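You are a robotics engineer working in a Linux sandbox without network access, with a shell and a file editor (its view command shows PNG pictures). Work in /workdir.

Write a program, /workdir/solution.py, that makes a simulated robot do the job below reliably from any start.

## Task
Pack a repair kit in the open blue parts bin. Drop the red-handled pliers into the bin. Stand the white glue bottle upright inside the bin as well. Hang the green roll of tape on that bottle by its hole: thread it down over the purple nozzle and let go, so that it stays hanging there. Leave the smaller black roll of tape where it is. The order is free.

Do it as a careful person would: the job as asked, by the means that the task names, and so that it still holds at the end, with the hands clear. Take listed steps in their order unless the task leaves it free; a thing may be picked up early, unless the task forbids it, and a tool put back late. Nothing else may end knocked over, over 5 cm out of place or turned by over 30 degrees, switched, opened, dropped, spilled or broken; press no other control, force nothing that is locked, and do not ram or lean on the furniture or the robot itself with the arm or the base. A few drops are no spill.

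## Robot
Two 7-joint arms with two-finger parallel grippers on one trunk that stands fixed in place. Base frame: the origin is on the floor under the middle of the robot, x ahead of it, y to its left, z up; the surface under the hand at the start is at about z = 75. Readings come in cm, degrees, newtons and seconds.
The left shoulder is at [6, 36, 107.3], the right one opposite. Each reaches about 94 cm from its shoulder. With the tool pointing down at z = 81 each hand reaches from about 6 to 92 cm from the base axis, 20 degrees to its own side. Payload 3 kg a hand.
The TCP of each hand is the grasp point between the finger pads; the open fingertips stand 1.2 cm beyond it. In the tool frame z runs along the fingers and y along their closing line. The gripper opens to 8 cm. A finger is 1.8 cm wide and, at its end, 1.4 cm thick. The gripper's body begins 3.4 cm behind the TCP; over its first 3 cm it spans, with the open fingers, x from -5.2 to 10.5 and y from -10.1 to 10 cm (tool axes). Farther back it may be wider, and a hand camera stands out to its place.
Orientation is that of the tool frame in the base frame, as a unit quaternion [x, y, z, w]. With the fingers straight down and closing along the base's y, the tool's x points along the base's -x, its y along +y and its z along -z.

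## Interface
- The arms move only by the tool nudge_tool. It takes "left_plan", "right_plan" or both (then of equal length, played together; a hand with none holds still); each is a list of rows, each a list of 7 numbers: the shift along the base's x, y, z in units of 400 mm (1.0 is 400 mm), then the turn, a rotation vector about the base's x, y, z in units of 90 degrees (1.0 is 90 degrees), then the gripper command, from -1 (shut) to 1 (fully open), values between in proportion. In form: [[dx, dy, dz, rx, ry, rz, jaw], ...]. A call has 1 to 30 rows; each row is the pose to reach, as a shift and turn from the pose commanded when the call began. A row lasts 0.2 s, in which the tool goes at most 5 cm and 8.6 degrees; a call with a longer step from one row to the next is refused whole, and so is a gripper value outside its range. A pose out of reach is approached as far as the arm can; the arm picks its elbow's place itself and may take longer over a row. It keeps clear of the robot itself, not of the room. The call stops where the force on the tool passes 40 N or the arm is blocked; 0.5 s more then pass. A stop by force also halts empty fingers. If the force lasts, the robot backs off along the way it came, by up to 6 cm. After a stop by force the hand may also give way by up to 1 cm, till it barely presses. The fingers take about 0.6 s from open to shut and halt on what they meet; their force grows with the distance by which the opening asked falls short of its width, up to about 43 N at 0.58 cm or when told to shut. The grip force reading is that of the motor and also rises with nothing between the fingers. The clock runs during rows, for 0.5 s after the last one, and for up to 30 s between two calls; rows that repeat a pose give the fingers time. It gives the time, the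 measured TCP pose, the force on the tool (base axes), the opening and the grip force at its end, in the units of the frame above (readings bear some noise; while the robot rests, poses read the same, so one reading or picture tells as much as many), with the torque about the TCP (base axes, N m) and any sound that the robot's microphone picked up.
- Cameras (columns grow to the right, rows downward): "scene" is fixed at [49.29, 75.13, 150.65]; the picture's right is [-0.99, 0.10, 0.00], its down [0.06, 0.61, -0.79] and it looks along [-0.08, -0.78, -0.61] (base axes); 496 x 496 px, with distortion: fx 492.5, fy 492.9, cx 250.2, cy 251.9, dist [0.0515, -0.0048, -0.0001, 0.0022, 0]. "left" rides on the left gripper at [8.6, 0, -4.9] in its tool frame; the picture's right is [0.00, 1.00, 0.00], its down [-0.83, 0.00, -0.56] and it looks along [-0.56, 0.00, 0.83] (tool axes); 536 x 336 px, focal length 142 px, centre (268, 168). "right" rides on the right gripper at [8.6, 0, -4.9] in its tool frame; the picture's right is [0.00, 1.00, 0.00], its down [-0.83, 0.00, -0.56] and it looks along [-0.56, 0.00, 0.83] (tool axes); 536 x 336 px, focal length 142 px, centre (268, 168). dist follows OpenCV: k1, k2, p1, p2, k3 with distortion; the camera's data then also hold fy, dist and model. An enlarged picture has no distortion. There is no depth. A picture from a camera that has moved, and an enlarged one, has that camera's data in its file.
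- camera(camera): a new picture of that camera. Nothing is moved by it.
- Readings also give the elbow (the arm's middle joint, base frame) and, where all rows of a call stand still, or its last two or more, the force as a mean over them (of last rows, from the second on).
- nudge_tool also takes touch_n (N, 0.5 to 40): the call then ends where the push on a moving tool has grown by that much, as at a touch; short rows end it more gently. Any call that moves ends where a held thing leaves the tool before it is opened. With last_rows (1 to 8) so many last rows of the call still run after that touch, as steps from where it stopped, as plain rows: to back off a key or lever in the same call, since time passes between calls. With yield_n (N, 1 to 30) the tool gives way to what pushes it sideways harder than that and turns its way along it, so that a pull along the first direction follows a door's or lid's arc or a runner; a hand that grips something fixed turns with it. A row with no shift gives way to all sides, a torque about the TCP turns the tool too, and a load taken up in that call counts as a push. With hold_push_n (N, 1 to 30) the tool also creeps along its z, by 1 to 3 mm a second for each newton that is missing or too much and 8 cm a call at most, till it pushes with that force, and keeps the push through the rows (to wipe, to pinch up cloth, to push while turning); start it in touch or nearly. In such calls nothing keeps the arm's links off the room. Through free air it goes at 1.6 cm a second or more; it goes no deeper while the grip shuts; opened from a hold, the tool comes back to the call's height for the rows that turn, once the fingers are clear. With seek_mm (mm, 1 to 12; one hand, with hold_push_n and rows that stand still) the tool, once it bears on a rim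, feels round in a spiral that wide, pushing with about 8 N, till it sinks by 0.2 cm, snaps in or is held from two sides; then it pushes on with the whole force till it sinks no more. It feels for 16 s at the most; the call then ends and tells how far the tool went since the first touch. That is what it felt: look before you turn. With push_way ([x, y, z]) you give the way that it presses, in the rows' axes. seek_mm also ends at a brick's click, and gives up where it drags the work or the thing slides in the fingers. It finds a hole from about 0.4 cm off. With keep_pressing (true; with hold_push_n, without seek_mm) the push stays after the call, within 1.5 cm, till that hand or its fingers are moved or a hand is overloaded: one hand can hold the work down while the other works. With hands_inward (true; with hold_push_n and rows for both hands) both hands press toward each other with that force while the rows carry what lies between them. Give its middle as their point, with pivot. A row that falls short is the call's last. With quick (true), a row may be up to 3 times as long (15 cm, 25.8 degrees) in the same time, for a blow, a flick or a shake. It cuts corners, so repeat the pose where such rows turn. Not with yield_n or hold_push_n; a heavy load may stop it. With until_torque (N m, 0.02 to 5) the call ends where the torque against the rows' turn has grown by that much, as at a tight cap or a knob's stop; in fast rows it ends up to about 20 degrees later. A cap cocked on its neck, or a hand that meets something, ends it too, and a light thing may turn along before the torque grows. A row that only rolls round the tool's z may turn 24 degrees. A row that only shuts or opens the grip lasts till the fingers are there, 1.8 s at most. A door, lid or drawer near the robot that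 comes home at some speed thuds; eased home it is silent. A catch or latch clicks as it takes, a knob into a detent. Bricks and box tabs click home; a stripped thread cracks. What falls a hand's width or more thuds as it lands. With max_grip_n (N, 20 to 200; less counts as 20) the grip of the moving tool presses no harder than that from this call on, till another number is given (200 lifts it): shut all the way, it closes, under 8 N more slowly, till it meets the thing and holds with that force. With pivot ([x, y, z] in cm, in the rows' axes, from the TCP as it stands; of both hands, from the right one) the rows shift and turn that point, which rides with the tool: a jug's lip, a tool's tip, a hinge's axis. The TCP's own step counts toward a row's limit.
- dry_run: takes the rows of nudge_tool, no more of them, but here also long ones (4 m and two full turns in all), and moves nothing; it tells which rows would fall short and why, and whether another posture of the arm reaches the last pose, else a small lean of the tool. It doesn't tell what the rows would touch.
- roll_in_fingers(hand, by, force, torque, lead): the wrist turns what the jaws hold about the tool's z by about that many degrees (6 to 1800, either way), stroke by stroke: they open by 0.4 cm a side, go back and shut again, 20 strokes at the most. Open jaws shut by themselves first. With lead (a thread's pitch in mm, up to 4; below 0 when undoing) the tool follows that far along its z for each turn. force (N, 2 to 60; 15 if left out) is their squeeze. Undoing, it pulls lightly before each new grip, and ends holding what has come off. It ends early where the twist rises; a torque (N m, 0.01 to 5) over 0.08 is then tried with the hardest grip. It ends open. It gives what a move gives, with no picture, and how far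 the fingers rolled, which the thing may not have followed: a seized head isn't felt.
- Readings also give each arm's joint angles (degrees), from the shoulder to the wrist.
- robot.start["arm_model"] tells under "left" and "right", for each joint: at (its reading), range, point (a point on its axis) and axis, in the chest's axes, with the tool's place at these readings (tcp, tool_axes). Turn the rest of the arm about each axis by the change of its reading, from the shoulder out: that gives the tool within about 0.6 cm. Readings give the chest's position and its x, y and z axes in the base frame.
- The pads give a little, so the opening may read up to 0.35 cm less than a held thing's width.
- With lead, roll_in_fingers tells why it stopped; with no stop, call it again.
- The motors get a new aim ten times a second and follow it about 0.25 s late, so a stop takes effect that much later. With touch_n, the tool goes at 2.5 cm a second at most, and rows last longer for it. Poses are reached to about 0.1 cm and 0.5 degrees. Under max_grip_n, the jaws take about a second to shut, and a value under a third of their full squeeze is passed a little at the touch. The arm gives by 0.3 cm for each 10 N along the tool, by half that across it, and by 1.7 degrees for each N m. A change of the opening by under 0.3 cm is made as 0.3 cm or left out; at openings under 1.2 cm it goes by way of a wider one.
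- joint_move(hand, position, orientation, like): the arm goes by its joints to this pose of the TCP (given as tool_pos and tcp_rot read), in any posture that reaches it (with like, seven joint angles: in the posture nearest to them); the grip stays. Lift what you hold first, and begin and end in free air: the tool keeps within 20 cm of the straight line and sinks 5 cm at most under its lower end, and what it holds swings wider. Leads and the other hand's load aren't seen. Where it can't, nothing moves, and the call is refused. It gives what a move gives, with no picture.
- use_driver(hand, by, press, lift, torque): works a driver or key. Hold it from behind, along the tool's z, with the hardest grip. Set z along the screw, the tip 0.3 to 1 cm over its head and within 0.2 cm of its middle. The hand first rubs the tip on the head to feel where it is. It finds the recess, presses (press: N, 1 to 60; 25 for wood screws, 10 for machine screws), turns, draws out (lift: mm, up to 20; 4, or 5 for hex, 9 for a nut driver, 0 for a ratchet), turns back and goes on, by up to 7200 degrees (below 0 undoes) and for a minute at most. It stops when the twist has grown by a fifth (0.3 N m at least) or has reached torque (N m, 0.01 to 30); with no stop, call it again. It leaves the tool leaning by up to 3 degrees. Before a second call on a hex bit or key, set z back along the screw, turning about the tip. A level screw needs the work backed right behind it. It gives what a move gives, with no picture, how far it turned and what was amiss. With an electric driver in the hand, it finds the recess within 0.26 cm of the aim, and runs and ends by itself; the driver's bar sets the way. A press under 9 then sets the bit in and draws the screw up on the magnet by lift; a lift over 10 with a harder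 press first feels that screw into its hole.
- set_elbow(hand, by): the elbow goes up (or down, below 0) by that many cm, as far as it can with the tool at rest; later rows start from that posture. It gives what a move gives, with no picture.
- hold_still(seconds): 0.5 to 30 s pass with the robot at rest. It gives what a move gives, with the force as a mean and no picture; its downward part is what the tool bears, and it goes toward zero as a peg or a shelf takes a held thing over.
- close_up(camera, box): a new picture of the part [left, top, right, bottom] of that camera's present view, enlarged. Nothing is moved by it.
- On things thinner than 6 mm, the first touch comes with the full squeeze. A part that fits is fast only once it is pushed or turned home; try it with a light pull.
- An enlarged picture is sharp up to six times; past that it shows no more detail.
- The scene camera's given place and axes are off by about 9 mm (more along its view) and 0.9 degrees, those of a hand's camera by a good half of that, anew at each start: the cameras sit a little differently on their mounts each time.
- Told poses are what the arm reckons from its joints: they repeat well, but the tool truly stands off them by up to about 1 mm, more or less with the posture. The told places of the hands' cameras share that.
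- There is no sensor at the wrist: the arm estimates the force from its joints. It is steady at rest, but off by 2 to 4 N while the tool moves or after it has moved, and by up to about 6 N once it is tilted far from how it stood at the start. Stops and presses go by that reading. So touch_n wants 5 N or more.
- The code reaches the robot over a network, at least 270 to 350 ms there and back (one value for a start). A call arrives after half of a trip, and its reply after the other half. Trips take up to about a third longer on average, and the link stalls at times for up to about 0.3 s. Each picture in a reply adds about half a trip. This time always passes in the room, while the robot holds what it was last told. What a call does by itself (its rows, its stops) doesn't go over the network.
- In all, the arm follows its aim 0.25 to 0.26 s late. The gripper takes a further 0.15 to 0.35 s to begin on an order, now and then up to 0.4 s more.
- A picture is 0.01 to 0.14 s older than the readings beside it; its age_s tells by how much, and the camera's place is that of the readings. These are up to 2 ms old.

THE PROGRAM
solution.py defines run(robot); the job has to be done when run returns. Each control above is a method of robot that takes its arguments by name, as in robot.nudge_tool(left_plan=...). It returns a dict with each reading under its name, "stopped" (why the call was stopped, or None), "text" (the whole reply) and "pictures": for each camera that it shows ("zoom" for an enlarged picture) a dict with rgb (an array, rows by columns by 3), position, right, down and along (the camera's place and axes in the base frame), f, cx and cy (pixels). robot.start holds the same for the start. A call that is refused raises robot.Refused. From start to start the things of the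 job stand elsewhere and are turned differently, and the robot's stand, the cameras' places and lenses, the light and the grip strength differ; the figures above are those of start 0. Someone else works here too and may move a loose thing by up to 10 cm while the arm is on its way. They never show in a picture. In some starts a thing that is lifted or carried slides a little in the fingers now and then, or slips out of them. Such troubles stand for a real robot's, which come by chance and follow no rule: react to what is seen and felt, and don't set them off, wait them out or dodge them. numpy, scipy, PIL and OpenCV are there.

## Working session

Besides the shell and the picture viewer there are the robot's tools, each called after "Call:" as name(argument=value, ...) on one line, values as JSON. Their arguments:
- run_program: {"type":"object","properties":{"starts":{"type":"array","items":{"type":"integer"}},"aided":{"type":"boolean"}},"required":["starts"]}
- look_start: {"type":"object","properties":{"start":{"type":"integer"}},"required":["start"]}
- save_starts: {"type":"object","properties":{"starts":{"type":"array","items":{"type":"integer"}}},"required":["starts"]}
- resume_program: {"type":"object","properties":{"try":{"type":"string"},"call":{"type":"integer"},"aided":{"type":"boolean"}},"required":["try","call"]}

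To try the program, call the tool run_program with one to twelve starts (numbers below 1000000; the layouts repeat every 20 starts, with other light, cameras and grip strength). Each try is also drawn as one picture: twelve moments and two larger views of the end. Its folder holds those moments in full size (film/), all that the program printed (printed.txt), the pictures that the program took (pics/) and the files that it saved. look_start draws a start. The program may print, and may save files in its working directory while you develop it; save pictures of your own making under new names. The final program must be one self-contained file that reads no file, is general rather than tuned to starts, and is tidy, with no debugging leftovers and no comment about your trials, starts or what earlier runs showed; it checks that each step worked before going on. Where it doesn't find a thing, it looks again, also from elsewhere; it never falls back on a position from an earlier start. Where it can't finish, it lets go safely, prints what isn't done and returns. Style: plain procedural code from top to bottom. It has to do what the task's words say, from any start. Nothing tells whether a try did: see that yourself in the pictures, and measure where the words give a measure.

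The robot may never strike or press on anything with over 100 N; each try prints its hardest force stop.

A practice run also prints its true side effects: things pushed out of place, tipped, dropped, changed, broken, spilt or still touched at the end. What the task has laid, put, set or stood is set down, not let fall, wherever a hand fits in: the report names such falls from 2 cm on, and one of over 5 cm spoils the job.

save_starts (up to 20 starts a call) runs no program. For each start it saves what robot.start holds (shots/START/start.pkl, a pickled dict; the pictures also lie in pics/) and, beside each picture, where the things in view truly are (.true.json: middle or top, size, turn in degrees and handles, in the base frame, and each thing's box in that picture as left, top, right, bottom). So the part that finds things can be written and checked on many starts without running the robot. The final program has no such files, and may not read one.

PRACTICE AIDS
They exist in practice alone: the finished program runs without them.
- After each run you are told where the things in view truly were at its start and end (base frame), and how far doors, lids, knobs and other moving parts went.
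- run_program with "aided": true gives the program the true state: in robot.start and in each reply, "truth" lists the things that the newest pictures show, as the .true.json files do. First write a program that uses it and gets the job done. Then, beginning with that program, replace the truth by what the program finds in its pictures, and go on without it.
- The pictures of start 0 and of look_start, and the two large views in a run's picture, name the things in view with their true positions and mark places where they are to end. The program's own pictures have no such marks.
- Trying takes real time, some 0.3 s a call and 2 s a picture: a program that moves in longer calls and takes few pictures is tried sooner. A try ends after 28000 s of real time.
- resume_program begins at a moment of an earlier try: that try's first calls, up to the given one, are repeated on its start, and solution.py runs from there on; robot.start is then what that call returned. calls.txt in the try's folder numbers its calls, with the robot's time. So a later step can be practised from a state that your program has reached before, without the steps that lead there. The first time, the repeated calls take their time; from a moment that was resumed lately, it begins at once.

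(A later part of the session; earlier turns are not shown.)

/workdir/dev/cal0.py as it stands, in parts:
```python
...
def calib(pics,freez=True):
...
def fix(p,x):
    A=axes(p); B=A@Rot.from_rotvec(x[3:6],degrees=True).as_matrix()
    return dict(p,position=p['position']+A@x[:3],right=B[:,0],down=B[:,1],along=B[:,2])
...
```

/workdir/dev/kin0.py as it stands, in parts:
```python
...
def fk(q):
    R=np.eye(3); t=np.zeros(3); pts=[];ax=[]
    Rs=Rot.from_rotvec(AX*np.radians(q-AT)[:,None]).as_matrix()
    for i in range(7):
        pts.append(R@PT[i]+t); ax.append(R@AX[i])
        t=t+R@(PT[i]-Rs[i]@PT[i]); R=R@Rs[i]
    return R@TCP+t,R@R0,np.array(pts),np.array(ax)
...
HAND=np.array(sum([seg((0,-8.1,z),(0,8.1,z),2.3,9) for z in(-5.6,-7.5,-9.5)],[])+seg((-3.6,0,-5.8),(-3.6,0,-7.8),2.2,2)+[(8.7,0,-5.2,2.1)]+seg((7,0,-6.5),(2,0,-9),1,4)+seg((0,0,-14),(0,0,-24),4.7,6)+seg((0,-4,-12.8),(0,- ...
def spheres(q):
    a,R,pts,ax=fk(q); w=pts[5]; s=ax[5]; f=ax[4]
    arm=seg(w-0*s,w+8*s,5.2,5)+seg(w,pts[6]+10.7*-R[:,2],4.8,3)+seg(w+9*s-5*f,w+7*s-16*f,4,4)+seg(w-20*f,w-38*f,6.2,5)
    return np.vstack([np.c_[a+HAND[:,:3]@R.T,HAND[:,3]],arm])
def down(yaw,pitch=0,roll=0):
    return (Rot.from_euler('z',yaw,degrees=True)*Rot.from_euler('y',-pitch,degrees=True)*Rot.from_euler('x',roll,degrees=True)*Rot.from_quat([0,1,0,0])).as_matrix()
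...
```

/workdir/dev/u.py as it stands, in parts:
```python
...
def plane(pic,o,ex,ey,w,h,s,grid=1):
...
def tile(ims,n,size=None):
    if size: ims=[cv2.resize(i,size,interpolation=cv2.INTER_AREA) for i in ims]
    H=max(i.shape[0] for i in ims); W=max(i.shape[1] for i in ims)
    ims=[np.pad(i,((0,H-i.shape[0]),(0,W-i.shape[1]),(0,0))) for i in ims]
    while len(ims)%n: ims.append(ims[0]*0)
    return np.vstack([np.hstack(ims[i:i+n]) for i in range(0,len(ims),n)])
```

```bash
cd /workdir; cat > dev/kin1.py <<'E'
from kin0 import *
import itertools
def ik3(p,R,q):
    q=q.copy(); free=[0,1,3,4,5,6]
    for k in range(30):
        a,B,pts,ax=fk(q); e=np.r_[p-a,30*Rot.from_matrix(R@B.T).as_rotvec()]
        if np.linalg.norm(e)<.03: break
        J=np.vstack([np.cross(ax,a-pts).T,30*ax.T])[:,free]
        e*=min(1,15/np.linalg.norm(e))
        q[free]+=np.degrees(J.T@np.linalg.solve(J@J.T+2*np.eye(6),e)); q=np.clip(q,LIM[:,0]+3,LIM[:,1]-3); q[3]=max(q[3],35)
    return q,np.linalg.norm(e)
tx=np.load('dev/tx.npy')
G={'pivot':(75.9,-31.3,-30),'h1':(80,-31.4,-3),'h2a':(77.5,-35.2,-62),'h2mid':(78.7,-37.1,-45)}
for sh in [(5,10),(5,0)]:
    S=np.array([*sh,0]); tree=cKDTree(tx+S); print('shift',sh)
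    for n,(x,y,yaw) in G.items():
      for sw in (-40,0,40,80):
        out=[]
        for flip,dy,pitch,roll in itertools.product((0,180),(-15,0,15),(-45,-35,-25,-15,0,20,35,45),(-12,0,12)):
            yy=(yaw+dy+flip+180)%360-180; sg=(1 if flip==0 else -1)
            R=down(yy,pitch*sg,roll*sg)
            q,e=ik3(np.array([x,y,76.4])+S,R,np.array([-sw*.4,55,sw,60,-sw*.6,70,-yy*1.]))
            if e>.1: continue
            sp=spheres(q); d=tree.query(sp[:,:3])[0]-sp[:,3]
            out.append((round(float(d.min()),1),'h' if d.argmin()<len(HAND) else 'a',flip,dy,pitch,roll,int(q[3])))
        print(n,sw,sorted(out)[::-1][:3])
E
time python3 dev/kin1.py
```

```text
shift (5, 10)
pivot -40 [(1.2, 'a', 180, -15, -25, 12, 47), (1.2, 'a', 0, -15, -25, 12, 47), (0.7, 'a', 180, 15, -15, 12, 37)]
pivot 0 [(1.1, 'a', 180, -15, -25, 12, 50), (1.1, 'a', 0, -15, -25, 12, 50), (0.6, 'a', 180, 15, -15, 12, 40)]
pivot 40 [(1.0, 'a', 180, -15, -25, 12, 50), (1.0, 'a', 0, -15, -25, 12, 51), (0.5, 'a', 180, 15, -15, 12, 40)]
pivot 80 [(0.6, 'a', 180, 15, -15, 12, 36), (0.6, 'a', 0, 15, -15, 12, 37), (0.2, 'a', 180, -15, -15, 0, 36)]
h1 -40 [(-0.9, 'a', 180, 0, 0, 12, 35), (-0.9, 'a', 0, 0, 0, 12, 36), (-1.7, 'a', 180, -15, 0, 12, 46)]
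h1 0 [(-1.1, 'a', 180, 0, 0, 12, 39), (-1.1, 'a', 0, 0, 0, 12, 39), (-1.8, 'a', 180, -15, 0, 12, 49)]
h1 40 [(-1.3, 'a', 180, 0, 0, 12, 38), (-1.3, 'a', 0, 0, 0, 12, 38), (-2.0, 'a', 180, -15, 0, 12, 48)]
h1 80 [(-2.2, 'a', 180, -15, 0, 12, 45), (-2.2, 'a', 0, -15, 0, 12, 45), (-4.6, 'a', 180, -15, 20, -12, 54)]
h2a -40 [(4.1, 'h', 180, 0, -35, 12, 44), (3.3, 'a', 180, 15, -25, 12, 36), (2.7, 'a', 180, -15, -25, 0, 44)]
h2a 0 [(4.1, 'h', 180, 0, -35, 12, 46), (3.6, 'h', 180, -15, -35, 0, 36), (3.6, 'h', 0, -15, -35, 0, 36)]
h2a 40 [(4.1, 'h', 180, 0, -35, 12, 48), (3.6, 'h', 180, -15, -35, 0, 38), (3.6, 'h', 0, -15, -35, 0, 38)]
h2a 80 [(0.9, 'a', 180, 0, -15, 0, 39), (0.9, 'a', 0, 0, -15, 0, 39), (0.3, 'a', 180, 15, -15, 12, 54)]
h2mid -40 [(3.9, 'a', 180, -15, -25, 12, 45), (3.4, 'h', 0, -15, -25, 12, 45), (2.2, 'a', 180, 0, -15, 12, 46)]
h2mid 0 [(3.5, 'a', 180, -15, -25, 12, 48), (3.4, 'h', 0, -15, -25, 12, 48), (1.9, 'a', 180, 0, -15, 12, 49)]
h2mid 40 [(3.4, 'a', 180, -15, -25, 12, 49), (3.4, 'a', 0, -15, -25, 12, 49), (1.7, 'a', 180, 0, -15, 12, 49)]
h2mid 80 [(1.7, 'a', 180, 0, -15, 12, 46), (1.7, 'a', 0, 0, -15, 12, 46), (-1.2, 'a', 180, 15, 0, 12, 60)]
shift (5, 0)
pivot -40 [(1.2, 'a', 180, -15, -25, 12, 48), (1.2, 'a', 0, -15, -25, 12, 48), (0.7, 'a', 180, 15, -15, 12, 43)]
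pivot 0 [(1.2, 'a', 180, -15, -25, 12, 51), (1.2, 'a', 0, -15, -25, 12, 51), (0.7, 'a', 180, 15, -15, 12, 46)]
pivot 40 [(1.1, 'a', 180, -15, -25, 12, 51), (1.1, 'a', 0, -15, -25, 12, 51), (0.6, 'a', 180, 15, -15, 12, 45)]
pivot 80 [(0.9, 'a', 180, -15, -25, 12, 48), (0.8, 'a', 0, -15, -25, 12, 48), (0.6, 'a', 180, 15, -15, 12, 42)]
h1 -40 [(-0.8, 'a', 180, 0, 0, 12, 44), (-0.8, 'a', 0, 0, 0, 12, 44), (-1.0, 'a', 180, 0, 0, -12, 35)]
h1 0 [(-0.9, 'a', 180, 0, 0, 12, 47), (-0.9, 'a', 0, 0, 0, 12, 47), (-1.2, 'a', 180, 0, 0, -12, 36)]
h1 40 [(-1.2, 'a', 180, 0, 0, 12, 46), (-1.2, 'a', 0, 0, 0, 12, 46), (-1.6, 'a', 180, 0, 0, 0, 42)]
h1 80 [(-1.4, 'a', 180, 0, 0, 12, 43), (-1.4, 'a', 0, 0, 0, 12, 43), (-1.5, 'a', 180, 0, 0, 0, 40)]
h2a -40 [(4.1, 'h', 180, 0, -35, 12, 35), (2.7, 'a', 180, -15, -25, 0, 41), (2.7, 'a', 0, -15, -25, 0, 41)]
h2a 0 [(4.1, 'h', 180, 0, -35, 12, 38), (2.6, 'a', 180, -15, -25, 0, 44), (2.6, 'a', 0, -15, -25, 0, 44)]
h2a 40 [(4.1, 'h', 180, 0, -35, 12, 39), (2.5, 'h', 0, 0, -35, 12, 40), (2.3, 'a', 180, -15, -25, 0, 45)]
h2a 80 [(0.9, 'a', 180, 0, -15, 0, 40), (0.9, 'a', 0, 0, -15, 0, 40), (0.2, 'a', 180, 15, -15, 12, 54)]
h2mid -40 [(4.0, 'a', 180, -15, -25, 12, 39), (3.4, 'h', 0, -15, -25, 12, 39), (2.4, 'a', 180, 0, -15, 12, 43)]
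h2mid 0 [(3.8, 'a', 180, -15, -25, 12, 42), (3.4, 'h', 0, -15, -25, 12, 42), (2.1, 'a', 180, 0, -15, 12, 46)]
h2mid 40 [(3.4, 'a', 180, -15, -25, 12, 43), (3.4, 'a', 0, -15, -25, 12, 43), (1.8, 'a', 180, 0, -15, 12, 46)]
h2mid 80 [(1.7, 'a', 180, 0, -15, 12, 43), (1.7, 'a', 0, 0, -15, 12, 43), (0.3, 'a', 180, -15, -15, 12, 54)]
real	0m19.729s
user	0m19.806s
sys	0m0.064s
```

```bash
cd /workdir; cat > dev/wrap.py <<'E'


# ---- development wrapper ----
import pickle as _pickle
_run = run
class _Log:
    def __init__(self, robot):
        self.r = robot; self.start = robot.start; self.Refused = robot.Refused; self.log = [('start', {}, robot.start)]; self.last = {}
        self.note(robot.start)
    def note(self, r):
        for t in r.get('truth') or []:
            if t['name'] in ('pliers', 'glue bottle', 'insulating tape', 'parts bin', 'transmitter', 'insulating tape roll') and 'centre' in t:
                v = (t['centre'], t['yaw'], t['tilt'])
                if self.last.get(t['name']) != v:
                    self.last[t['name']] = v; print('      # true', len(self.log) - 1, t['name'], *v)
    def __getattr__(self, name):
        def call(**kw):
            r = getattr(self.r, name)(**kw)
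            self.log.append((name, kw, r))
            if r.get('stopped') or 'sound' in r.get('text', '') or 'heard' in r.get('text', ''):
                print('      # call', len(self.log) - 1, 'stopped', r.get('stopped'), [l for l in r['text'].split('\n') if 'sound' in l or 'heard' in l])
            self.note(r)
            return r
        return call
def run(robot):
    w = _Log(robot)
    try:
        _run(w)
    finally:
        _pickle.dump(w.log, open('log.pkl', 'wb'))
E
cat > dev/exp1.py <<'E'
import numpy as np
from scipy.spatial.transform import Rotation as Rot
DOWN = Rot.from_quat([0, 1, 0, 0])
now = {}
def attitude(pose):
    return Rot.from_rotvec([pose[4], pose[5], 0], degrees=True) * Rot.from_euler('z', pose[3], degrees=True) * DOWN
def pose_now(hand='right'):
    p = np.array(now[hand + '_tool_pos']); R = Rot.from_quat(now[hand + '_tcp_rot'])
    z = R.apply([0, 0, 1.]); a = np.cross([0, 0, -1.], z)
    lean = a * np.degrees(np.arctan2(np.linalg.norm(a), -z[2])) / max(np.linalg.norm(a), 1e-9)
    yaw = (Rot.from_rotvec(-lean, degrees=True) * R * DOWN.inv()).as_rotvec(degrees=True)[2]
    if hand == 'right':
        about = np.degrees(np.arctan2(p[1] + 36, p[0] - 6)) - now['right_joint angles'][6]
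        yaw = about + (yaw - about + 180) % 360 - 180
    return np.array([*p, yaw, *lean[:2]])
def go(robot, goal, gap, step=4., hand='right', **kw):
    goal = np.array(list(goal) + [0] * (6 - len(goal)), float)
    a = pose_now(hand); d = goal - a
    n = int(max(np.linalg.norm(d[:3]) / step, (abs(d[3]) + np.linalg.norm(d[4:])) / (2 * step)) * 1.15) + 1
    u = np.arange(1, n + 1) / n
    while len(u):
        b = pose_now(hand)
        rows = [[*((a + d * t - b)[:3] / 40), *((attitude(a + d * t) * attitude(b).inv()).as_rotvec(degrees=True) / 90), gap / 4 - 1] for t in u[:22]]
        u = u[22:]
        now.update(robot.nudge_tool(**{hand + '_plan': np.array(rows).tolist()}, **kw))
        if now['stopped']: break
    e = pose_now(hand) - goal
    print('go', goal.round(1), 'err', e.round(2), 'w', now['right_gripper_width'], now['right_gripper_force'], 'F', now['right_force'], 't', now['time_s'])
def jaws(robot, gap):
    now.update(robot.nudge_tool(right_plan=[[0] * 6 + [gap / 4 - 1]] * 3))
    print('jaws', gap, now['right_gripper_width'], now['right_gripper_force'], now['right_force'])
T = {}
def look(robot, at=None, h=8):
    r = robot.camera(camera='right'); pic = r['pictures']['right']
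    for t in r['truth']:
        if 'centre' in t: T[t['name']] = t
    if at is not None:
        d = np.array(at) - pic['position']; z = d @ pic['along']
        u = pic['cx'] + pic['f'] * (d @ pic['right']) / z; v = pic['cy'] + pic['f'] * (d @ pic['down']) / z; hh = h * pic['f'] / z
        robot.close_up(camera='right', box=[int(np.clip(u - hh, 0, 500)), int(np.clip(v - hh, 0, 300)), int(np.clip(u + hh, 30, 535)), int(np.clip(v + hh, 30, 335))])
def C(n): return np.array(T[n]['centre'])
def run(robot):
    now.update(robot.start)
    for t in robot.start['truth']:
        if 'centre' in t: T[t['name']] = t
    go(robot, [30, 62, 118], 8, hand='left')
    for p in ([42, 8, 108, 0], [45, -18, 106, -40], [48, -48, 104, 50], [68, -52, 104, 90], [72, -30, 106, 20], [70, -8, 104, -70]):
        go(robot, p, 8); look(robot)
    yaw = -62; d = np.array([np.cos(np.radians(yaw)), np.sin(np.radians(yaw))]); ax = np.array([-d[1], d[0]])
    g = C('pliers') + [-2.4, -3.6, 0]
    go(robot, [g[0] - 6, g[1] - 4, 103, yaw, *(ax * 5)], 3); look(robot, C('pliers'), 11)
    g = C('pliers') + [-2.4, -3.6, 0]
    go(robot, [g[0] - 1, g[1] - 3, 90, yaw, *(ax * 15)], 3); look(robot, C('pliers'), 11)
    g = C('pliers') + [-2.4, -3.6, 0]
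    go(robot, [g[0], g[1], 80, yaw, *(ax * 26)], 2.6, 2); look(robot)
    g = C('pliers') + [-2.4, -3.6, 0]
    go(robot, [g[0], g[1], 76.6, yaw, *(ax * 26)], 2.6, 1, touch_n=8); look(robot)
    jaws(robot, 0); look(robot)
    go(robot, [g[0], g[1], 80, yaw, *(ax * 26)], 0, 2); look(robot)
    go(robot, [g[0] - 1, g[1] - 3, 90, yaw, *(ax * 15)], 0, 2.5); look(robot)
    go(robot, [g[0] - 6, g[1] - 4, 103, yaw, *(ax * 10)], 0, 2.5); look(robot)
    b = C('parts bin'); ba = T['parts bin']['yaw'] + 90
    if np.sin(np.radians(ba)) < 0: ba += 180
    ba %= 360
    e = np.array([np.cos(np.radians(ba)), np.sin(np.radians(ba))]); n = np.array([-e[1], e[0]])
    yaw = ba - 32; d = np.array([np.cos(np.radians(yaw)), np.sin(np.radians(yaw))]); ax = np.array([-d[1], d[0]])
    p = b[:2] + e * 2.5 - n * 2.5
    go(robot, [*(p - [2, 6]), 102, yaw, *(ax * 0)], 0, 3); look(robot)
    go(robot, [*p, 92, yaw, *(ax * 5)], 0, 3); look(robot)
    go(robot, [*p, 85.8, yaw, *(ax * 5)], 0, 1, touch_n=8); look(robot)
    jaws(robot, 3); look(robot)
    go(robot, [*p, 92, yaw, 0, 0], 3)
    go(robot, [*(b[:2] - [2, 4]), 104, 40], 8); look(robot, b, 15)
    c = C('glue bottle'); go(robot, [*c[:2], 103, 0], 8); look(robot, c + [0, 0, 6], 5)
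    c = C('glue bottle'); go(robot, [*c[:2], 95, 0], 8); look(robot, c + [0, 0, 6], 5)
    c = C('glue bottle'); go(robot, [*c[:2], 89.6, 0], 8, 1.5); look(robot)
    jaws(robot, 0); look(robot)
    go(robot, [*c[:2], 93, 0], 0, 1.5); look(robot)
    go(robot, [*c[:2], 104, 0], 0, 2.5); look(robot)
    b = C('parts bin'); p = b[:2] - e * 6.5
    go(robot, [*p, 104, 0], 0, 2.5); look(robot)
    go(robot, [*p, 92, 0], 0, 2); look(robot)
    go(robot, [*p, 89.5, 0], 0, .5, touch_n=6); look(robot)
    jaws(robot, 8)
    go(robot, [*p, 103, 0], 8); look(robot, [*p, 90], 5)
    c = C('insulating tape'); go(robot, [*c[:2], 103, 0], 8); look(robot, c, 6)
    c = C('insulating tape'); go(robot, [*c[:2], 86, 90], 8); look(robot, c, 6)
    c = C('insulating tape'); go(robot, [*c[:2], 80, 90], 8, 2); look(robot)
    c = C('insulating tape'); go(robot, [*c[:2], 76.8, 90], 8, 1.5); look(robot)
    jaws(robot, 0); look(robot)
    go(robot, [*c[:2], 82, 90], 0, 2); look(robot)
    go(robot, [*c[:2], 101, 90], 0, 3); look(robot)
    c = C('glue bottle'); go(robot, [*c[:2], 101, 60], 0, 3); look(robot, c + [0, 0, 8], 7)
    c = C('glue bottle'); go(robot, [*c[:2], 96, 60], 0, 2); look(robot, c + [0, 0, 8], 7)
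    go(robot, [*c[:2], 92.5, 60], 0, 1); look(robot)
    go(robot, [*c[:2], 90., 60], 0, .5, touch_n=6); look(robot)
    jaws(robot, 8); look(robot)
    go(robot, [*c[:2], 103, 60], 8, 2); look(robot, c + [0, 0, 6], 6)
E
cat dev/exp1.py dev/wrap.py > solution.py
```

```text
(no output)
```

Call:
run_program(starts=[0], aided=true)

```text
start 0: the program ran to its end; ended at 141 s after 99 calls; force stops 0; side effects: glue tipped; tape tipped; tape was dropped, not set down; picture: runs/004_start0/film.png
truly, at the start (base frame, cm): pliers middle [79.9, -31.6, 75.6], turned -90.0 degrees; parts bin top [41.7, 14.8, 75.4], turned 174.0 degrees; glue bottle middle [53.0, -16.9, 83.7], turned -92.0 degrees; insulating tape middle [38.4, -25.8, 75.9], turned -34.0 degrees; steering wheel middle [69.6, -32.5, 90.2], turned to -0.0 degrees (shut 0.0, open 35.0); throttle trigger middle [66.9, -30.6, 87.1], turned to 0.0 degrees (shut 0.0, open 22.0); transmitter middle [65.5, -33.0, 84.6], turned -121.0 degrees; parts bin middle [41.7, 14.8, 81.2], turned 174.0 degrees; insulating tape roll middle [40.5, -33.0, 77.1], turned -90.0 degrees; bind loop middle [62.6, -16.2, 78.3]; steering servo middle [60.3, -20.5, 75.7], turned -68.0 degrees; servo lead middle [62.7, -18.4, 76.1]
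truly, at the end (base frame, cm): pliers middle [41.2, 17.2, 76.0], turned 46.0 degrees; parts bin top [41.5, 14.7, 75.4], turned 173.0 degrees; glue bottle middle [38.7, 7.1, 82.8], turned -77.0 degrees; insulating tape middle [37.8, 15.1, 76.3], turned 113.0 degrees; parts bin middle [41.5, 14.7, 81.2], turned 173.0 degrees; pliers handle middle [44.8, 18.5, 76.0], turned to -0.0 degrees (shut 0.0, open 19.0); green label pack middle [58.5, 13.0, 75.8], turned -90.0 degrees; green pack lead middle [58.4, 22.5, 75.3]; gold label pack middle [64.0, 13.0, 75.8], turned -90.0 degrees; green pack plug middle [58.8, 28.0, 75.3], turned 4.0 degrees; gold pack lead middle [63.9, 22.5, 75.3]; bind plug middle [60.8, -16.3, 76.7], turned -78.0 degrees; bind loop middle [62.6, -16.2, 78.3]; gold pack plug middle [64.3, 28.0, 75.3], turned 4.0 degrees; receiver middle [59.1, -16.7, 75.7], turned -78.0 degrees; throttle lead middle [64.7, -15.5, 77.5]
truly, parts that move: steering wheel turns from 0 (shut) to 35 (open) degrees: -0 at the start, -0.5 to -0 on the way, -0.5 at the end; throttle trigger turns from 0 (shut) to 22 (open) degrees: 0 at the start, 0 to 0 on the way, 0 at the end; card flap turns from -15 (shut) to 120 (open) degrees: -0 at the start, -0 to -0 on the way, -0 at the end; top amber parts case right latch turns from 0 (shut) to 90 (open) degrees: -0 at the start, -0 to -0 on the way, -0 at the end; middle amber parts case right latch turns from 0 (shut) to 90 (open) degrees: -0 at the start, -0 to -0 on the way, -0 at the end; bottom amber parts case right latch turns from 0 (shut) to 90 (open) degrees: -0 at the start, -0 to -0 on the way, -0 at the end; upper clear parts case right latch turns from 0 (shut) to 90 (open) degrees: -0 at the start, -0 to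 -0 on the way, -0 at the end; top amber parts case lid turns from 0 (shut) to 115 (open) degrees: -0 at the start, -0 to -0 on the way, -0 at the end
 # true 65 glue bottle [37.0, 8.6, 84.0] -92.0 26
      # true 65 parts bin [41.6, 14.8, 81.2] 173.0 0
jaws 8 8.02 0.1 [1.8, -0.4, 0.6]
go [ 41.    8.3 103.    0.    0.    0. ] err [-0.06 -0.01 -0.01  0.    0.    0.11] w 8.02 0.0 F [1.8, -0.3, -0.6] t 99.7
go [ 38.4 -25.8 103.    0.    0.    0. ] err [-0.06  0.07 -0.01  0.11  0.23  0.11] w 8.02 0.0 F [1.1, 1.7, 1.2] t 103.8
go [ 38.4 -25.8  86.   90.    0.    0. ] err [ 0.06 -0.05  0.01 -0.16 -0.08 -0.24] w 8.02 0.1 F [0.7, -0.9, 0.6] t 108.4
go [ 38.4 -25.8  80.   90.    0.    0. ] err [ 0.    0.01  0.04 -0.16  0.32 -0.16] w 8.02 0.0 F [1.9, -1.3, 1.6] t 111.3
go [ 38.4 -25.8  76.8  90.    0.    0. ] err [ 0.    0.08 -0.03 -0.16 -0.16  0.16] w 8.02 0.1 F [1.2, -2.3, 0.7] t 113.3
      # true 79 insulating tape [38.4, -25.8, 76.0] -35.0 0
jaws 0 6.12 43.4 [1.5, -3.0, 0.4]
      # true 81 insulating tape [38.4, -25.7, 81.2] -35.0 0
go [ 38.4 -25.8  82.   90.    0.    0. ] err [ 0.02  0.04 -0.03  0.16 -0.16 -0.16] w 6.12 43.8 F [1.2, -0.7, -0.2] t 118.5
      # true 83 insulating tape [38.4, -25.8, 100.2] -35.0 1
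go [ 38.4 -25.8 101.   90.    0.    0. ] err [-0.04 -0.01  0.06 -0.32  0.24 -0.08] w 6.12 43.2 F [1.9, -0.6, -1.2] t 121.7
      # true 85 insulating tape [37.0, 8.6, 100.1] -65.0 0
go [ 37.    8.6 101.   60.    0.    0. ] err [-0.01 -0.01 -0.09  0.26  0.14  0.21] w 6.12 43.0 F [1.8, -1.1, -0.5] t 126.0
      # true 86 insulating tape [37.0, 8.7, 100.1] -65.0 0
      # true 88 insulating tape [37.1, 8.6, 95.3] -65.0 0
go [37.   8.6 96.  60.   0.   0. ] err [ 0.07  0.02  0.1  -0.16 -0.04 -0.16] w 6.12 43.1 F [1.5, -0.5, -0.1] t 128.6
      # true 89 insulating tape [37.1, 8.6, 95.2] -65.0 0
      # true 91 pliers [41.1, 17.5, 76.0] 31.0 0
      # true 91 glue bottle [37.6, 8.3, 83.8] -91.0 31
      # true 91 insulating tape [37.0, 8.6, 91.7] -65.0 0
go [37.   8.6 92.5 60.   0.   0. ] err [ 0.02  0.    0.01 -0.16 -0.04 -0.16] w 6.12 43.1 F [2.3, -0.3, 1.1] t 131.6
      # true 93 pliers [41.2, 17.2, 76.0] 46.0 0
      # true 93 glue bottle [38.7, 7.1, 82.8] -77.0 46
      # true 93 insulating tape [36.9, 8.6, 89.1] -65.0 0
      # true 93 parts bin [41.5, 14.7, 81.2] 173.0 0
go [37.   8.6 90.  60.   0.   0. ] err [-0.1  -0.01 -0.08  0.26 -0.13  0.45] w 6.12 42.6 F [1.7, -1.5, 1.8] t 134.2
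      # true 95 insulating tape [37.8, 15.1, 76.3] 113.0 180
jaws 8 8.02 0.0 [1.7, -1.5, 2.2]
go [ 37.    8.6 103.   60.    0.    0. ] err [ 0.03 -0.01 -0.02 -0.16  0.14  0.21] w 8.02 0.0 F [0.7, -2.0, -1.0] t 139.7
```

```bash
cd /workdir; head -75 runs/004_start0/printed.txt | cut -c1-150 | tail -n +9; cat > dev/pics.py <<'E'
import sys; sys.path.insert(0,'/workdir/dev')
from u import *
import glob
run=glob.glob(f'/workdir/runs/{int(sys.argv[1]):03d}_*')[0]; a,b=int(sys.argv[2]),int(sys.argv[3])
L=pickle.load(open(run+'/log.pkl','rb')); ims=[]
for i,(n,kw,r) in enumerate(L):
    if a<=i<=b:
        for c,p in (r.get('pictures') or {}).items():
            im=cv2.resize(np.ascontiguousarray(p['rgb'][:,:,::-1]),(536,336)); cv2.putText(im,f'{i}',(5,25),0,.9,(0,255,255),2); ims.append(im)
n=int(sys.argv[4]) if len(sys.argv)>4 else 4
cv2.imwrite('/tmp/a.png',tile(ims,n,(1500//n,940//n) if n>2 else None))
E
python3 dev/pics.py 4 14 66
```

```text
go [ 45. -18. 106. -40.   0.   0.] err [-0.04 -0.03 -0.01  0.12  0.32 -0.12] w 8.02 0.0 F [1.9, -0.8, -0.3] t 11.3
go [ 48. -48. 104.  50.   0.   0.] err [ 0.03  0.1  -0.07 -0.46 -0.06 -0.41] w 8.02 0.1 F [2.1, -1.4, 0.2] t 16.0
go [ 68. -52. 104.  90.   0.   0.] err [-0.01 -0.01  0.07  0.49 -0.08  0.08] w 8.02 0.0 F [1.5, -0.8, -0.1] t 18.7
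go [ 72. -30. 106.  20.   0.   0.] err [ 0.06 -0.02 -0.05 -0.55 -0.34 -0.06] w 8.02 0.0 F [0.5, -0.2, 0.3] t 22.3
go [ 70.  -8. 104. -70.   0.   0.] err [-0.09 -0.03  0.    0.2   0.12 -0.23] w 8.02 0.0 F [1.8, -0.6, 1.1] t 26.4
go [ 71.5 -39.2 103.  -62.    4.4   2.3] err [ 0.04  0.04  0.05  0.03 -0.11  0.15] w 3.0 0.0 F [1.1, 0.0, -0.2] t 29.6
go [ 76.5 -38.2  90.  -62.   13.2   7. ] err [ 0.   -0.07 -0.03  0.23  0.03  0.15] w 3.0 0.0 F [1.6, -0.8, 0.7] t 32.8
go [ 77.5 -35.2  80.  -62.   23.   12.2] err [-0.07  0.    0.01  0.03 -0.07 -0.35] w 2.58 0.0 F [2.4, -0.6, 0.8] t 36.2
go [ 77.5 -35.2  76.6 -62.   23.   12.2] err [ 0.09  0.08  0.   -0.03 -0.07  0.06] w 2.58 0.2 F [1.5, -1.1, 1.0] t 39.1
      # true 24 pliers [79.5, -31.7, 75.6] -89.0 0
jaws 0 0.87 42.8 [1.4, -1.4, 1.3]
      # true 26 pliers [79.4, -31.8, 78.9] -89.0 0
go [ 77.5 -35.2  80.  -62.   23.   12.2] err [-0.06 -0.05 -0.07 -0.03 -0.01  0.16] w 0.87 42.5 F [1.6, -0.9, -1.9] t 43.5
      # true 27 pliers [79.4, -31.8, 79.0] -89.0 0
      # true 28 pliers [78.6, -35.0, 88.6] -89.0 11
go [ 76.5 -38.2  90.  -62.   13.2   7. ] err [ 0.04  0.02  0.05  0.23  0.01 -0.11] w 0.87 42.5 F [1.7, -0.3, 0.2] t 46.0
      # true 30 pliers [73.6, -36.1, 101.4] -90.0 16
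go [ 71.5 -39.2 103.  -62.    8.8   4.7] err [-0.06  0.04 -0.06 -0.14  0.33 -0.17] w 0.87 43.4 F [1.2, -0.4, -1.0] t 48.9
      # true 32 pliers [41.6, 8.3, 100.3] 13.0 26
      # true 33 pliers [39.0, 12.0, 100.2] 23.0 26
go [ 42.4  11.  102.   52.   -0.    0. ] err [-0.01  0.03 -0.01 -0.2   0.1   0.05] w 0.87 42.9 F [1.7, -0.9, 0.1] t 56.0
      # true 35 pliers [40.9, 17.9, 90.4] 24.0 21
go [44.4 17.  92.  52.  -3.9  3.1] err [ 0.04  0.02  0.08  0.1  -0.03 -0.17] w 0.87 43.2 F [1.0, -1.0, -1.2] t 58.4
      # true 36 pliers [40.9, 17.9, 90.3] 24.0 21
      # true 37 pliers [40.9, 17.8, 84.1] 24.0 21
go [44.4 17.  85.8 52.  -3.9  3.1] err [ 0.02 -0.   -0.02  0.1  -0.13 -0.22] w 0.87 42.8 F [1.5, -0.5, 0.0] t 62.4
      # true 39 pliers [41.1, 17.6, 76.0] 27.0 0
      # true 39 parts bin [41.7, 14.8, 81.2] 173.0 0
jaws 3 3.0 0.0 [2.4, -1.4, 0.2]
go [44.4 17.  92.  52.   0.   0. ] err [-0.03 -0.04 -0.03  0.21 -0.1  -0.05] w 3.0 0.0 F [1.1, -0.1, 1.1] t 66.6
go [ 39.7  10.8 104.   40.    0.    0. ] err [ 0.01 -0.05 -0.04 -0.27  0.11  0.04] w 8.02 0.0 F [1.2, 0.0, -0.1] t 68.8
go [ 53.  -16.9 103.    0.    0.    0. ] err [ 0.02 -0.02  0.07  0.   -0.11  0.34] w 8.02 0.2 F [1.4, -0.3, 1.2] t 72.6
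go [ 53.  -16.9  95.    0.    0.    0. ] err [ 0.02  0.08 -0.05  0.11  0.23 -0.23] w 8.02 0.1 F [0.5, 0.0, 1.7] t 75.3
go [ 53.  -16.9  89.6   0.    0.    0. ] err [-0.03 -0.01  0.05  0.   -0.23 -0.11] w 8.02 0.1 F [0.5, 0.0, 1.9] t 78.4
      # true 53 glue bottle [53.0, -16.9, 83.8] -92.0 0
jaws 0 2.89 42.8 [0.4, -0.1, 1.5]
      # true 55 glue bottle [53.1, -16.8, 87.1] -92.0 1
go [ 53.  -16.9  93.    0.    0.    0. ] err [-0.03 -0.03 -0.04  0.    0.23 -0.23] w 2.89 43.4 F [1.6, -0.1, -4.3] t 83.3
      # true 56 glue bottle [53.1, -16.8, 87.2] -92.0 1
      # true 57 glue bottle [53.0, -16.8, 98.1] -92.0 1
go [ 53.  -16.9 104.    0.    0.    0. ] err [0.   0.   0.   0.   0.23 0.34] w 2.89 42.9 F [1.2, -0.6, -3.5] t 85.9
      # true 59 glue bottle [41.1, 8.4, 98.2] -92.0 0
go [ 41.    8.3 104.    0.    0.    0. ] err [ 0.08  0.05  0.01 -0.23 -0.34 -0.23] w 2.89 43.5 F [1.4, -1.5, -2.2] t 90.0
      # true 60 glue bottle [41.2, 8.4, 98.2] -92.0 0
      # true 61 glue bottle [41.0, 8.4, 86.2] -92.0 1
go [41.   8.3 92.   0.   0.   0. ] err [-0.08 -0.01  0.04  0.34  0.23 -0.23] w 2.89 42.8 F [1.9, -1.5, -2.1] t 92.8
      # true 62 glue bottle [41.0, 8.4, 86.1] -92.0 1
      # call 63 stopped stopped in row 5 (right hand): the force on the tool changed by as much as was asked; the commanded pose now lies on the row's
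      # true 63 pliers [41.1, 17.5, 76.1] 27.0 3
      # true 63 glue bottle [41.1, 8.3, 84.8] -92.0 0
      # true 63 parts bin [41.7, 14.8, 81.2] 174.0 0
go [41.   8.3 89.5  0.   0.   0. ] err [ 0.05 -0.05  1.17  0.   -0.11  0.34] w 2.89 43.0 F [1.7, -0.5, -1.5] t 95.3
      # true 64 glue bottle [41.1, 8.4, 84.8] -92.0 0
      # true 65 pliers [41.1, 17.6, 76.0] 27.0 0
      # true 65 glue bottle [37.0, 8.6, 84.0] -92.0 26
      # true 65 parts bin [41.6, 14.8, 81.2] 173.0 0
jaws 8 8.02 0.1 [1.8, -0.4, 0.6]
go [ 41.    8.3 103.    0.    0.    0. ] err [-0.06 -0.01 -0.01  0.    0.    0.11] w 8.02 0.0 F [1.8, -0.3, -0.6] t 99.7
go [ 38.4 -25.8 103.    0.    0.    0. ] err [-0.06  0.07 -0.01  0.11  0.23  0.11] w 8.02 0.0 F [1.1, 1.7, 1.2] t 103.8
go [ 38.4 -25.8  86.   90.    0.    0. ] err [ 0.06 -0.05  0.01 -0.16 -0.08 -0.24] w 8.02 0.1 F [0.7, -0.9, 0.6] t 108.4
go [ 38.4 -25.8  80.   90.    0.    0. ] err [ 0.    0.01  0.04 -0.16  0.32 -0.16] w 8.02 0.0 F [1.9, -1.3, 1.6] t 111.3
go [ 38.4 -25.8  76.8  90.    0.    0. ] err [ 0.    0.08 -0.03 -0.16 -0.16  0.16] w 8.02 0.1 F [1.2, -2.3, 0.7] t 113.3
      # true 79 insulating tape [38.4, -25.8, 76.0] -35.0 0
jaws 0 6.12 43.4 [1.5, -3.0, 0.4]
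      # true 81 insulating tape [38.4, -25.7, 81.2] -35.0 0
go [ 38.4 -25.8  82.   90.    0.    0. ] err [ 0.02  0.04 -0.03  0.16 -0.16 -0.16] w 6.12 43.8 F [1.2, -0.7, -0.2] t 118.5
      # true 83 insulating tape [38.4, -25.8, 100.2] -35.0 1
```

View /tmp/a.png

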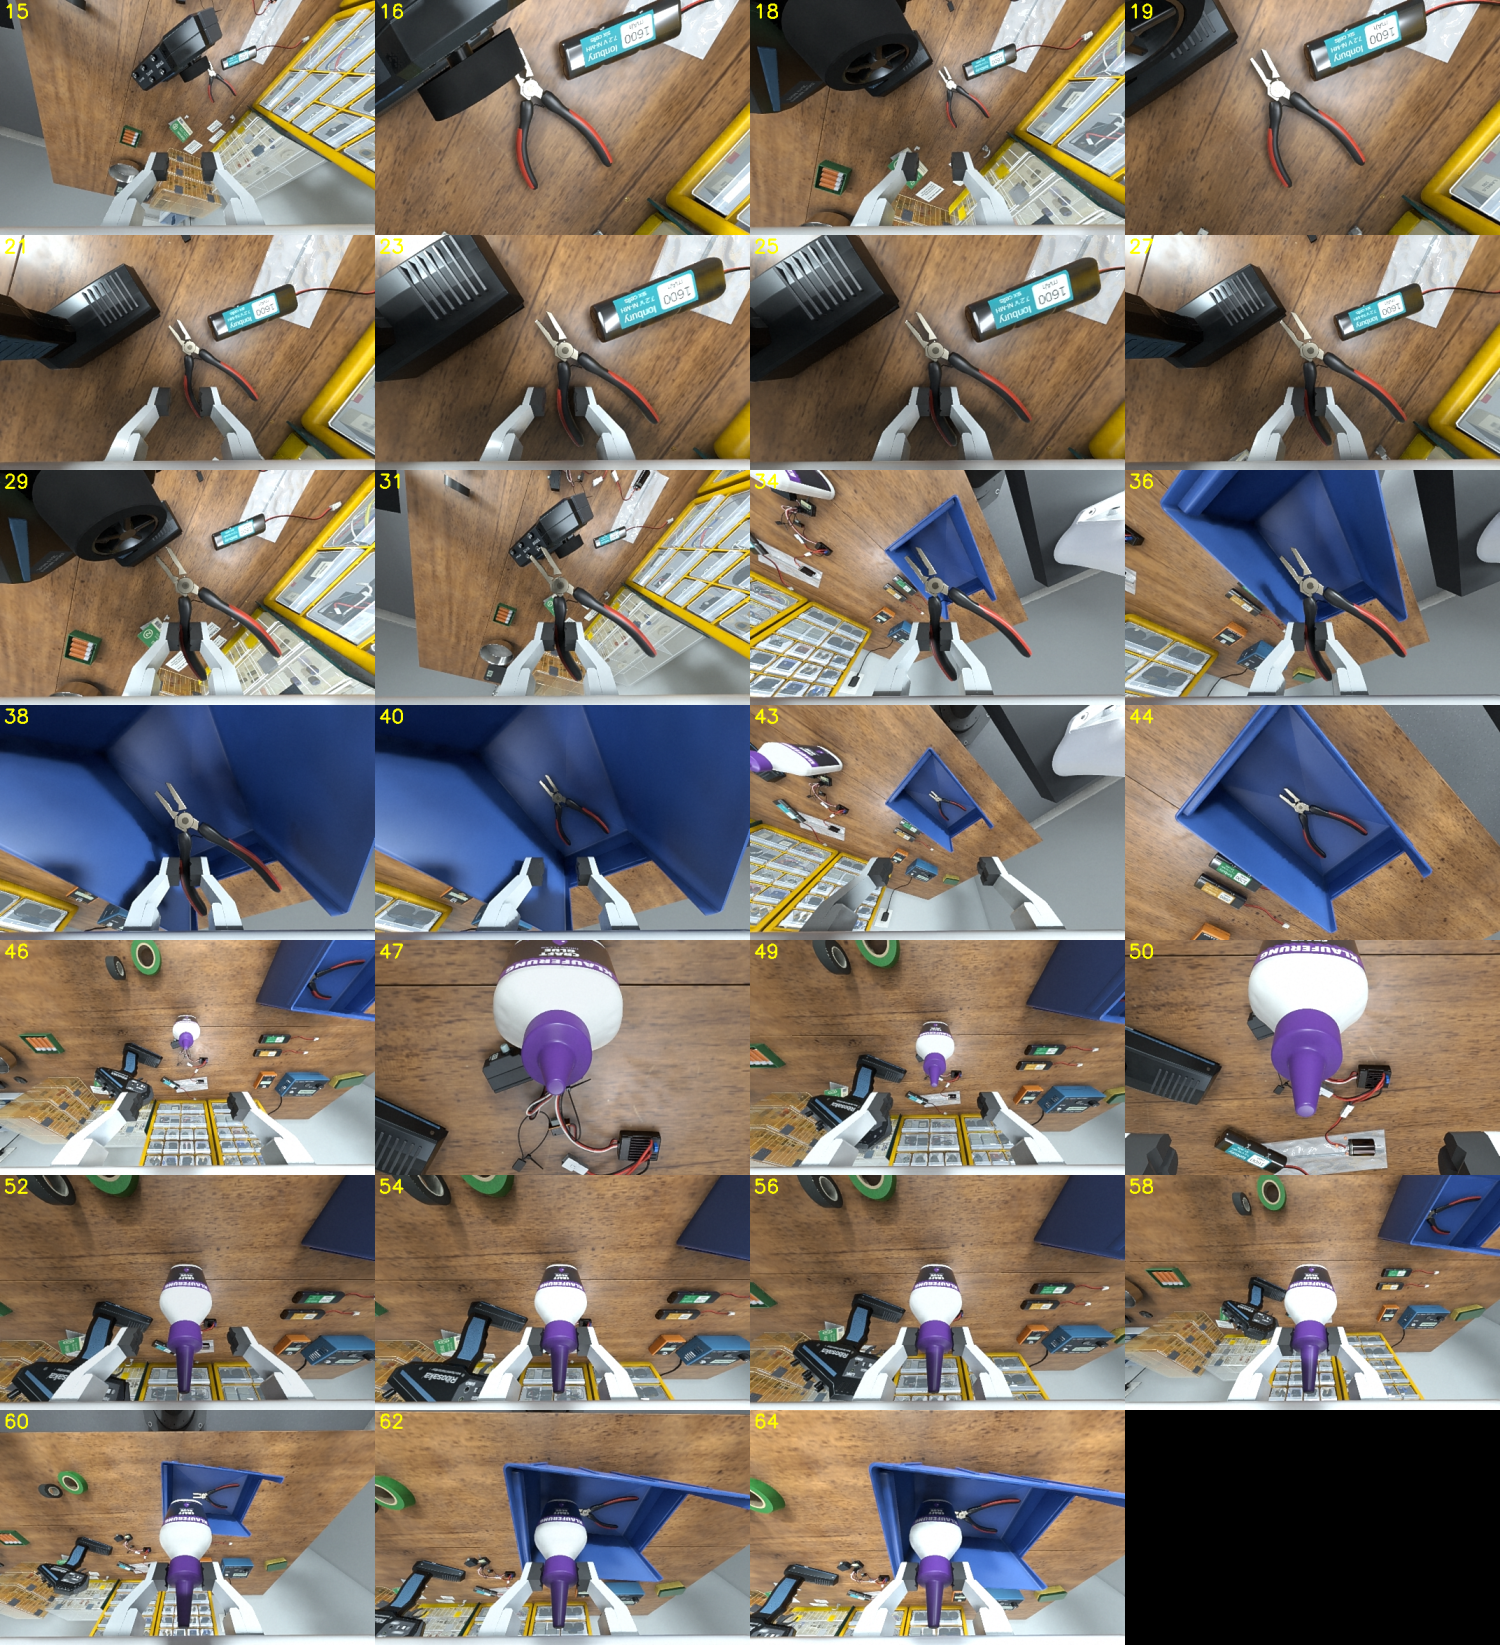

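```bash
cd /workdir; python3 - <<'E'
import sys; sys.path.insert(0,'dev')
from cal0 import *
L=pickle.load(open('runs/004_start0/log.pkl','rb'))
print(L[63][2]['text']); print(L[39][2]['text'][-300:]); print([k for k in L[95][2]], L[95][2]['text'][-300:])
W=[r['pictures']['right'] for n,k,r in L[:15] if n=='camera']
x,n,e=calib(W,False); print(x,n,e)
st,s=pickle.load(open('runs/003_start0/probe.pkl','rb'))
s2=pickle.load(open('runs/002_start0/probe.pkl','rb'))
a=np.radians(174); ex=np.array([np.cos(a),np.sin(a),0]); ey=np.array([-np.sin(a),np.cos(a),0]); o=np.array([41.7,14.8,0])
p=fix(s2[9],x); p2=fix(L[44][2]['pictures']['zoom'],x); p3=fix(s2[7],x)
ims=[plane(p,o+[0,0,87.5],ey,ex,28,18,26),plane(p,o+[0,0,75.4],ey,ex,28,18,26),plane(p2,o+[0,0,87.5],ey,ex,28,18,26),plane(p2,o+[0,0,75.4],ey,ex,28,18,26),
 plane(p3,o+ey*11.4+[0,0,81],ex,[0,0,-1],28,18,26),plane(p,o-ex*7+[0,0,81],ey,[0,0,-1],28,18,26)]
cv2.imwrite('/tmp/a.png',tile(ims,2))
E
```

```text
time_s: 95.3
left_tool_pos: [29.99, 62.0, 118.0]
left_tcp_rot: [0.0, 1.0, 0.0, 0.0]
left_force: [0.7, -0.9, 0.3]
left_wrist_torque: [0.13, 0.04, 0.04]
left_gripper_width: 8.02
left_gripper_force: 0.0
left_joint angles: [20.0, -60.0, -43.2, 134.5, -36.5, 95.7, -9.4]
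left_elbow: [-14.89, 49.59, 128.3]
right_tool_pos: [41.07, 8.29, 90.67]
right_tcp_rot: [0.0, 1.0, -0.001, -0.003]
right_force: [1.7, -0.5, -1.5]
right_wrist_torque: [-0.02, 0.12, -0.03]
right_gripper_width: 2.89
right_gripper_force: 43.0
right_joint angles: [53.7, 16.1, -2.1, 123.7, 1.1, 40.5, 50.9]
right_elbow: [16.1, -22.71, 135.39]
right joints allow a turn about the tool's z of: [70.0, -300.0]
chest position: [0.01, 0.0, 107.3]
chest axes: [[1.0, 0.0, -0.0001], [0.0, 1.0, 0.0], [0.0001, 0.0, 1.0]]
stopped in row 5 (right hand): the force on the tool changed by as much as was asked; the commanded pose now lies on the row's line, as far along as the tool got
ipper_width: 3.0
right_gripper_force: 0.0
right_joint angles: [53.0, 36.0, 1.1, 98.0, -0.6, 51.1, 2.2]
right_elbow: [21.1, -15.69, 128.0]
right joints allow a turn about the tool's z of: [140.0, -240.0]
chest position: [0.0, 0.0, 107.3]
chest axes: [[1.0, 0.0, 0.0], [0.0, 1.0, 0.0], [0.0, 0.0, 1.0]]
['stopped', 'text', 'time_s', 'left_tool_pos', 'left_tcp_rot', 'left_force', 'left_mean force', 'left_wrist_torque', 'left_gripper_width', 'left_gripper_force', 'left_joint angles', 'left_elbow', 'right_tool_pos', 'right_tcp_rot', 'right_force', 'right_mean force', 'right_wrist_torque', 'right_gripper_width', 'right_gripper_force', 'right_joint angles', 'right_elbow', "right joints allow a turn about the tool's z of", 'chest position', 'chest axes', 'truth', 'pictures'] width: 8.02
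right_gripper_force: 0.0
right_joint angles: [77.9, 15.0, -22.5, 128.3, 9.6, 38.6, -11.8]
right_elbow: [12.41, -21.52, 135.8]
right joints allow a turn about the tool's z of: [160.0, -210.0]
chest position: [0.0, 0.0, 107.3]
chest axes: [[1.0, 0.0, 0.0], [0.0, 1.0, 0.0], [0.0, 0.0, 1.0]]
[0.22909485 0.2334356  0.57819061 0.51199405 0.16125543 0.26693219
 0.        ] 553 0.07424923823847501
```

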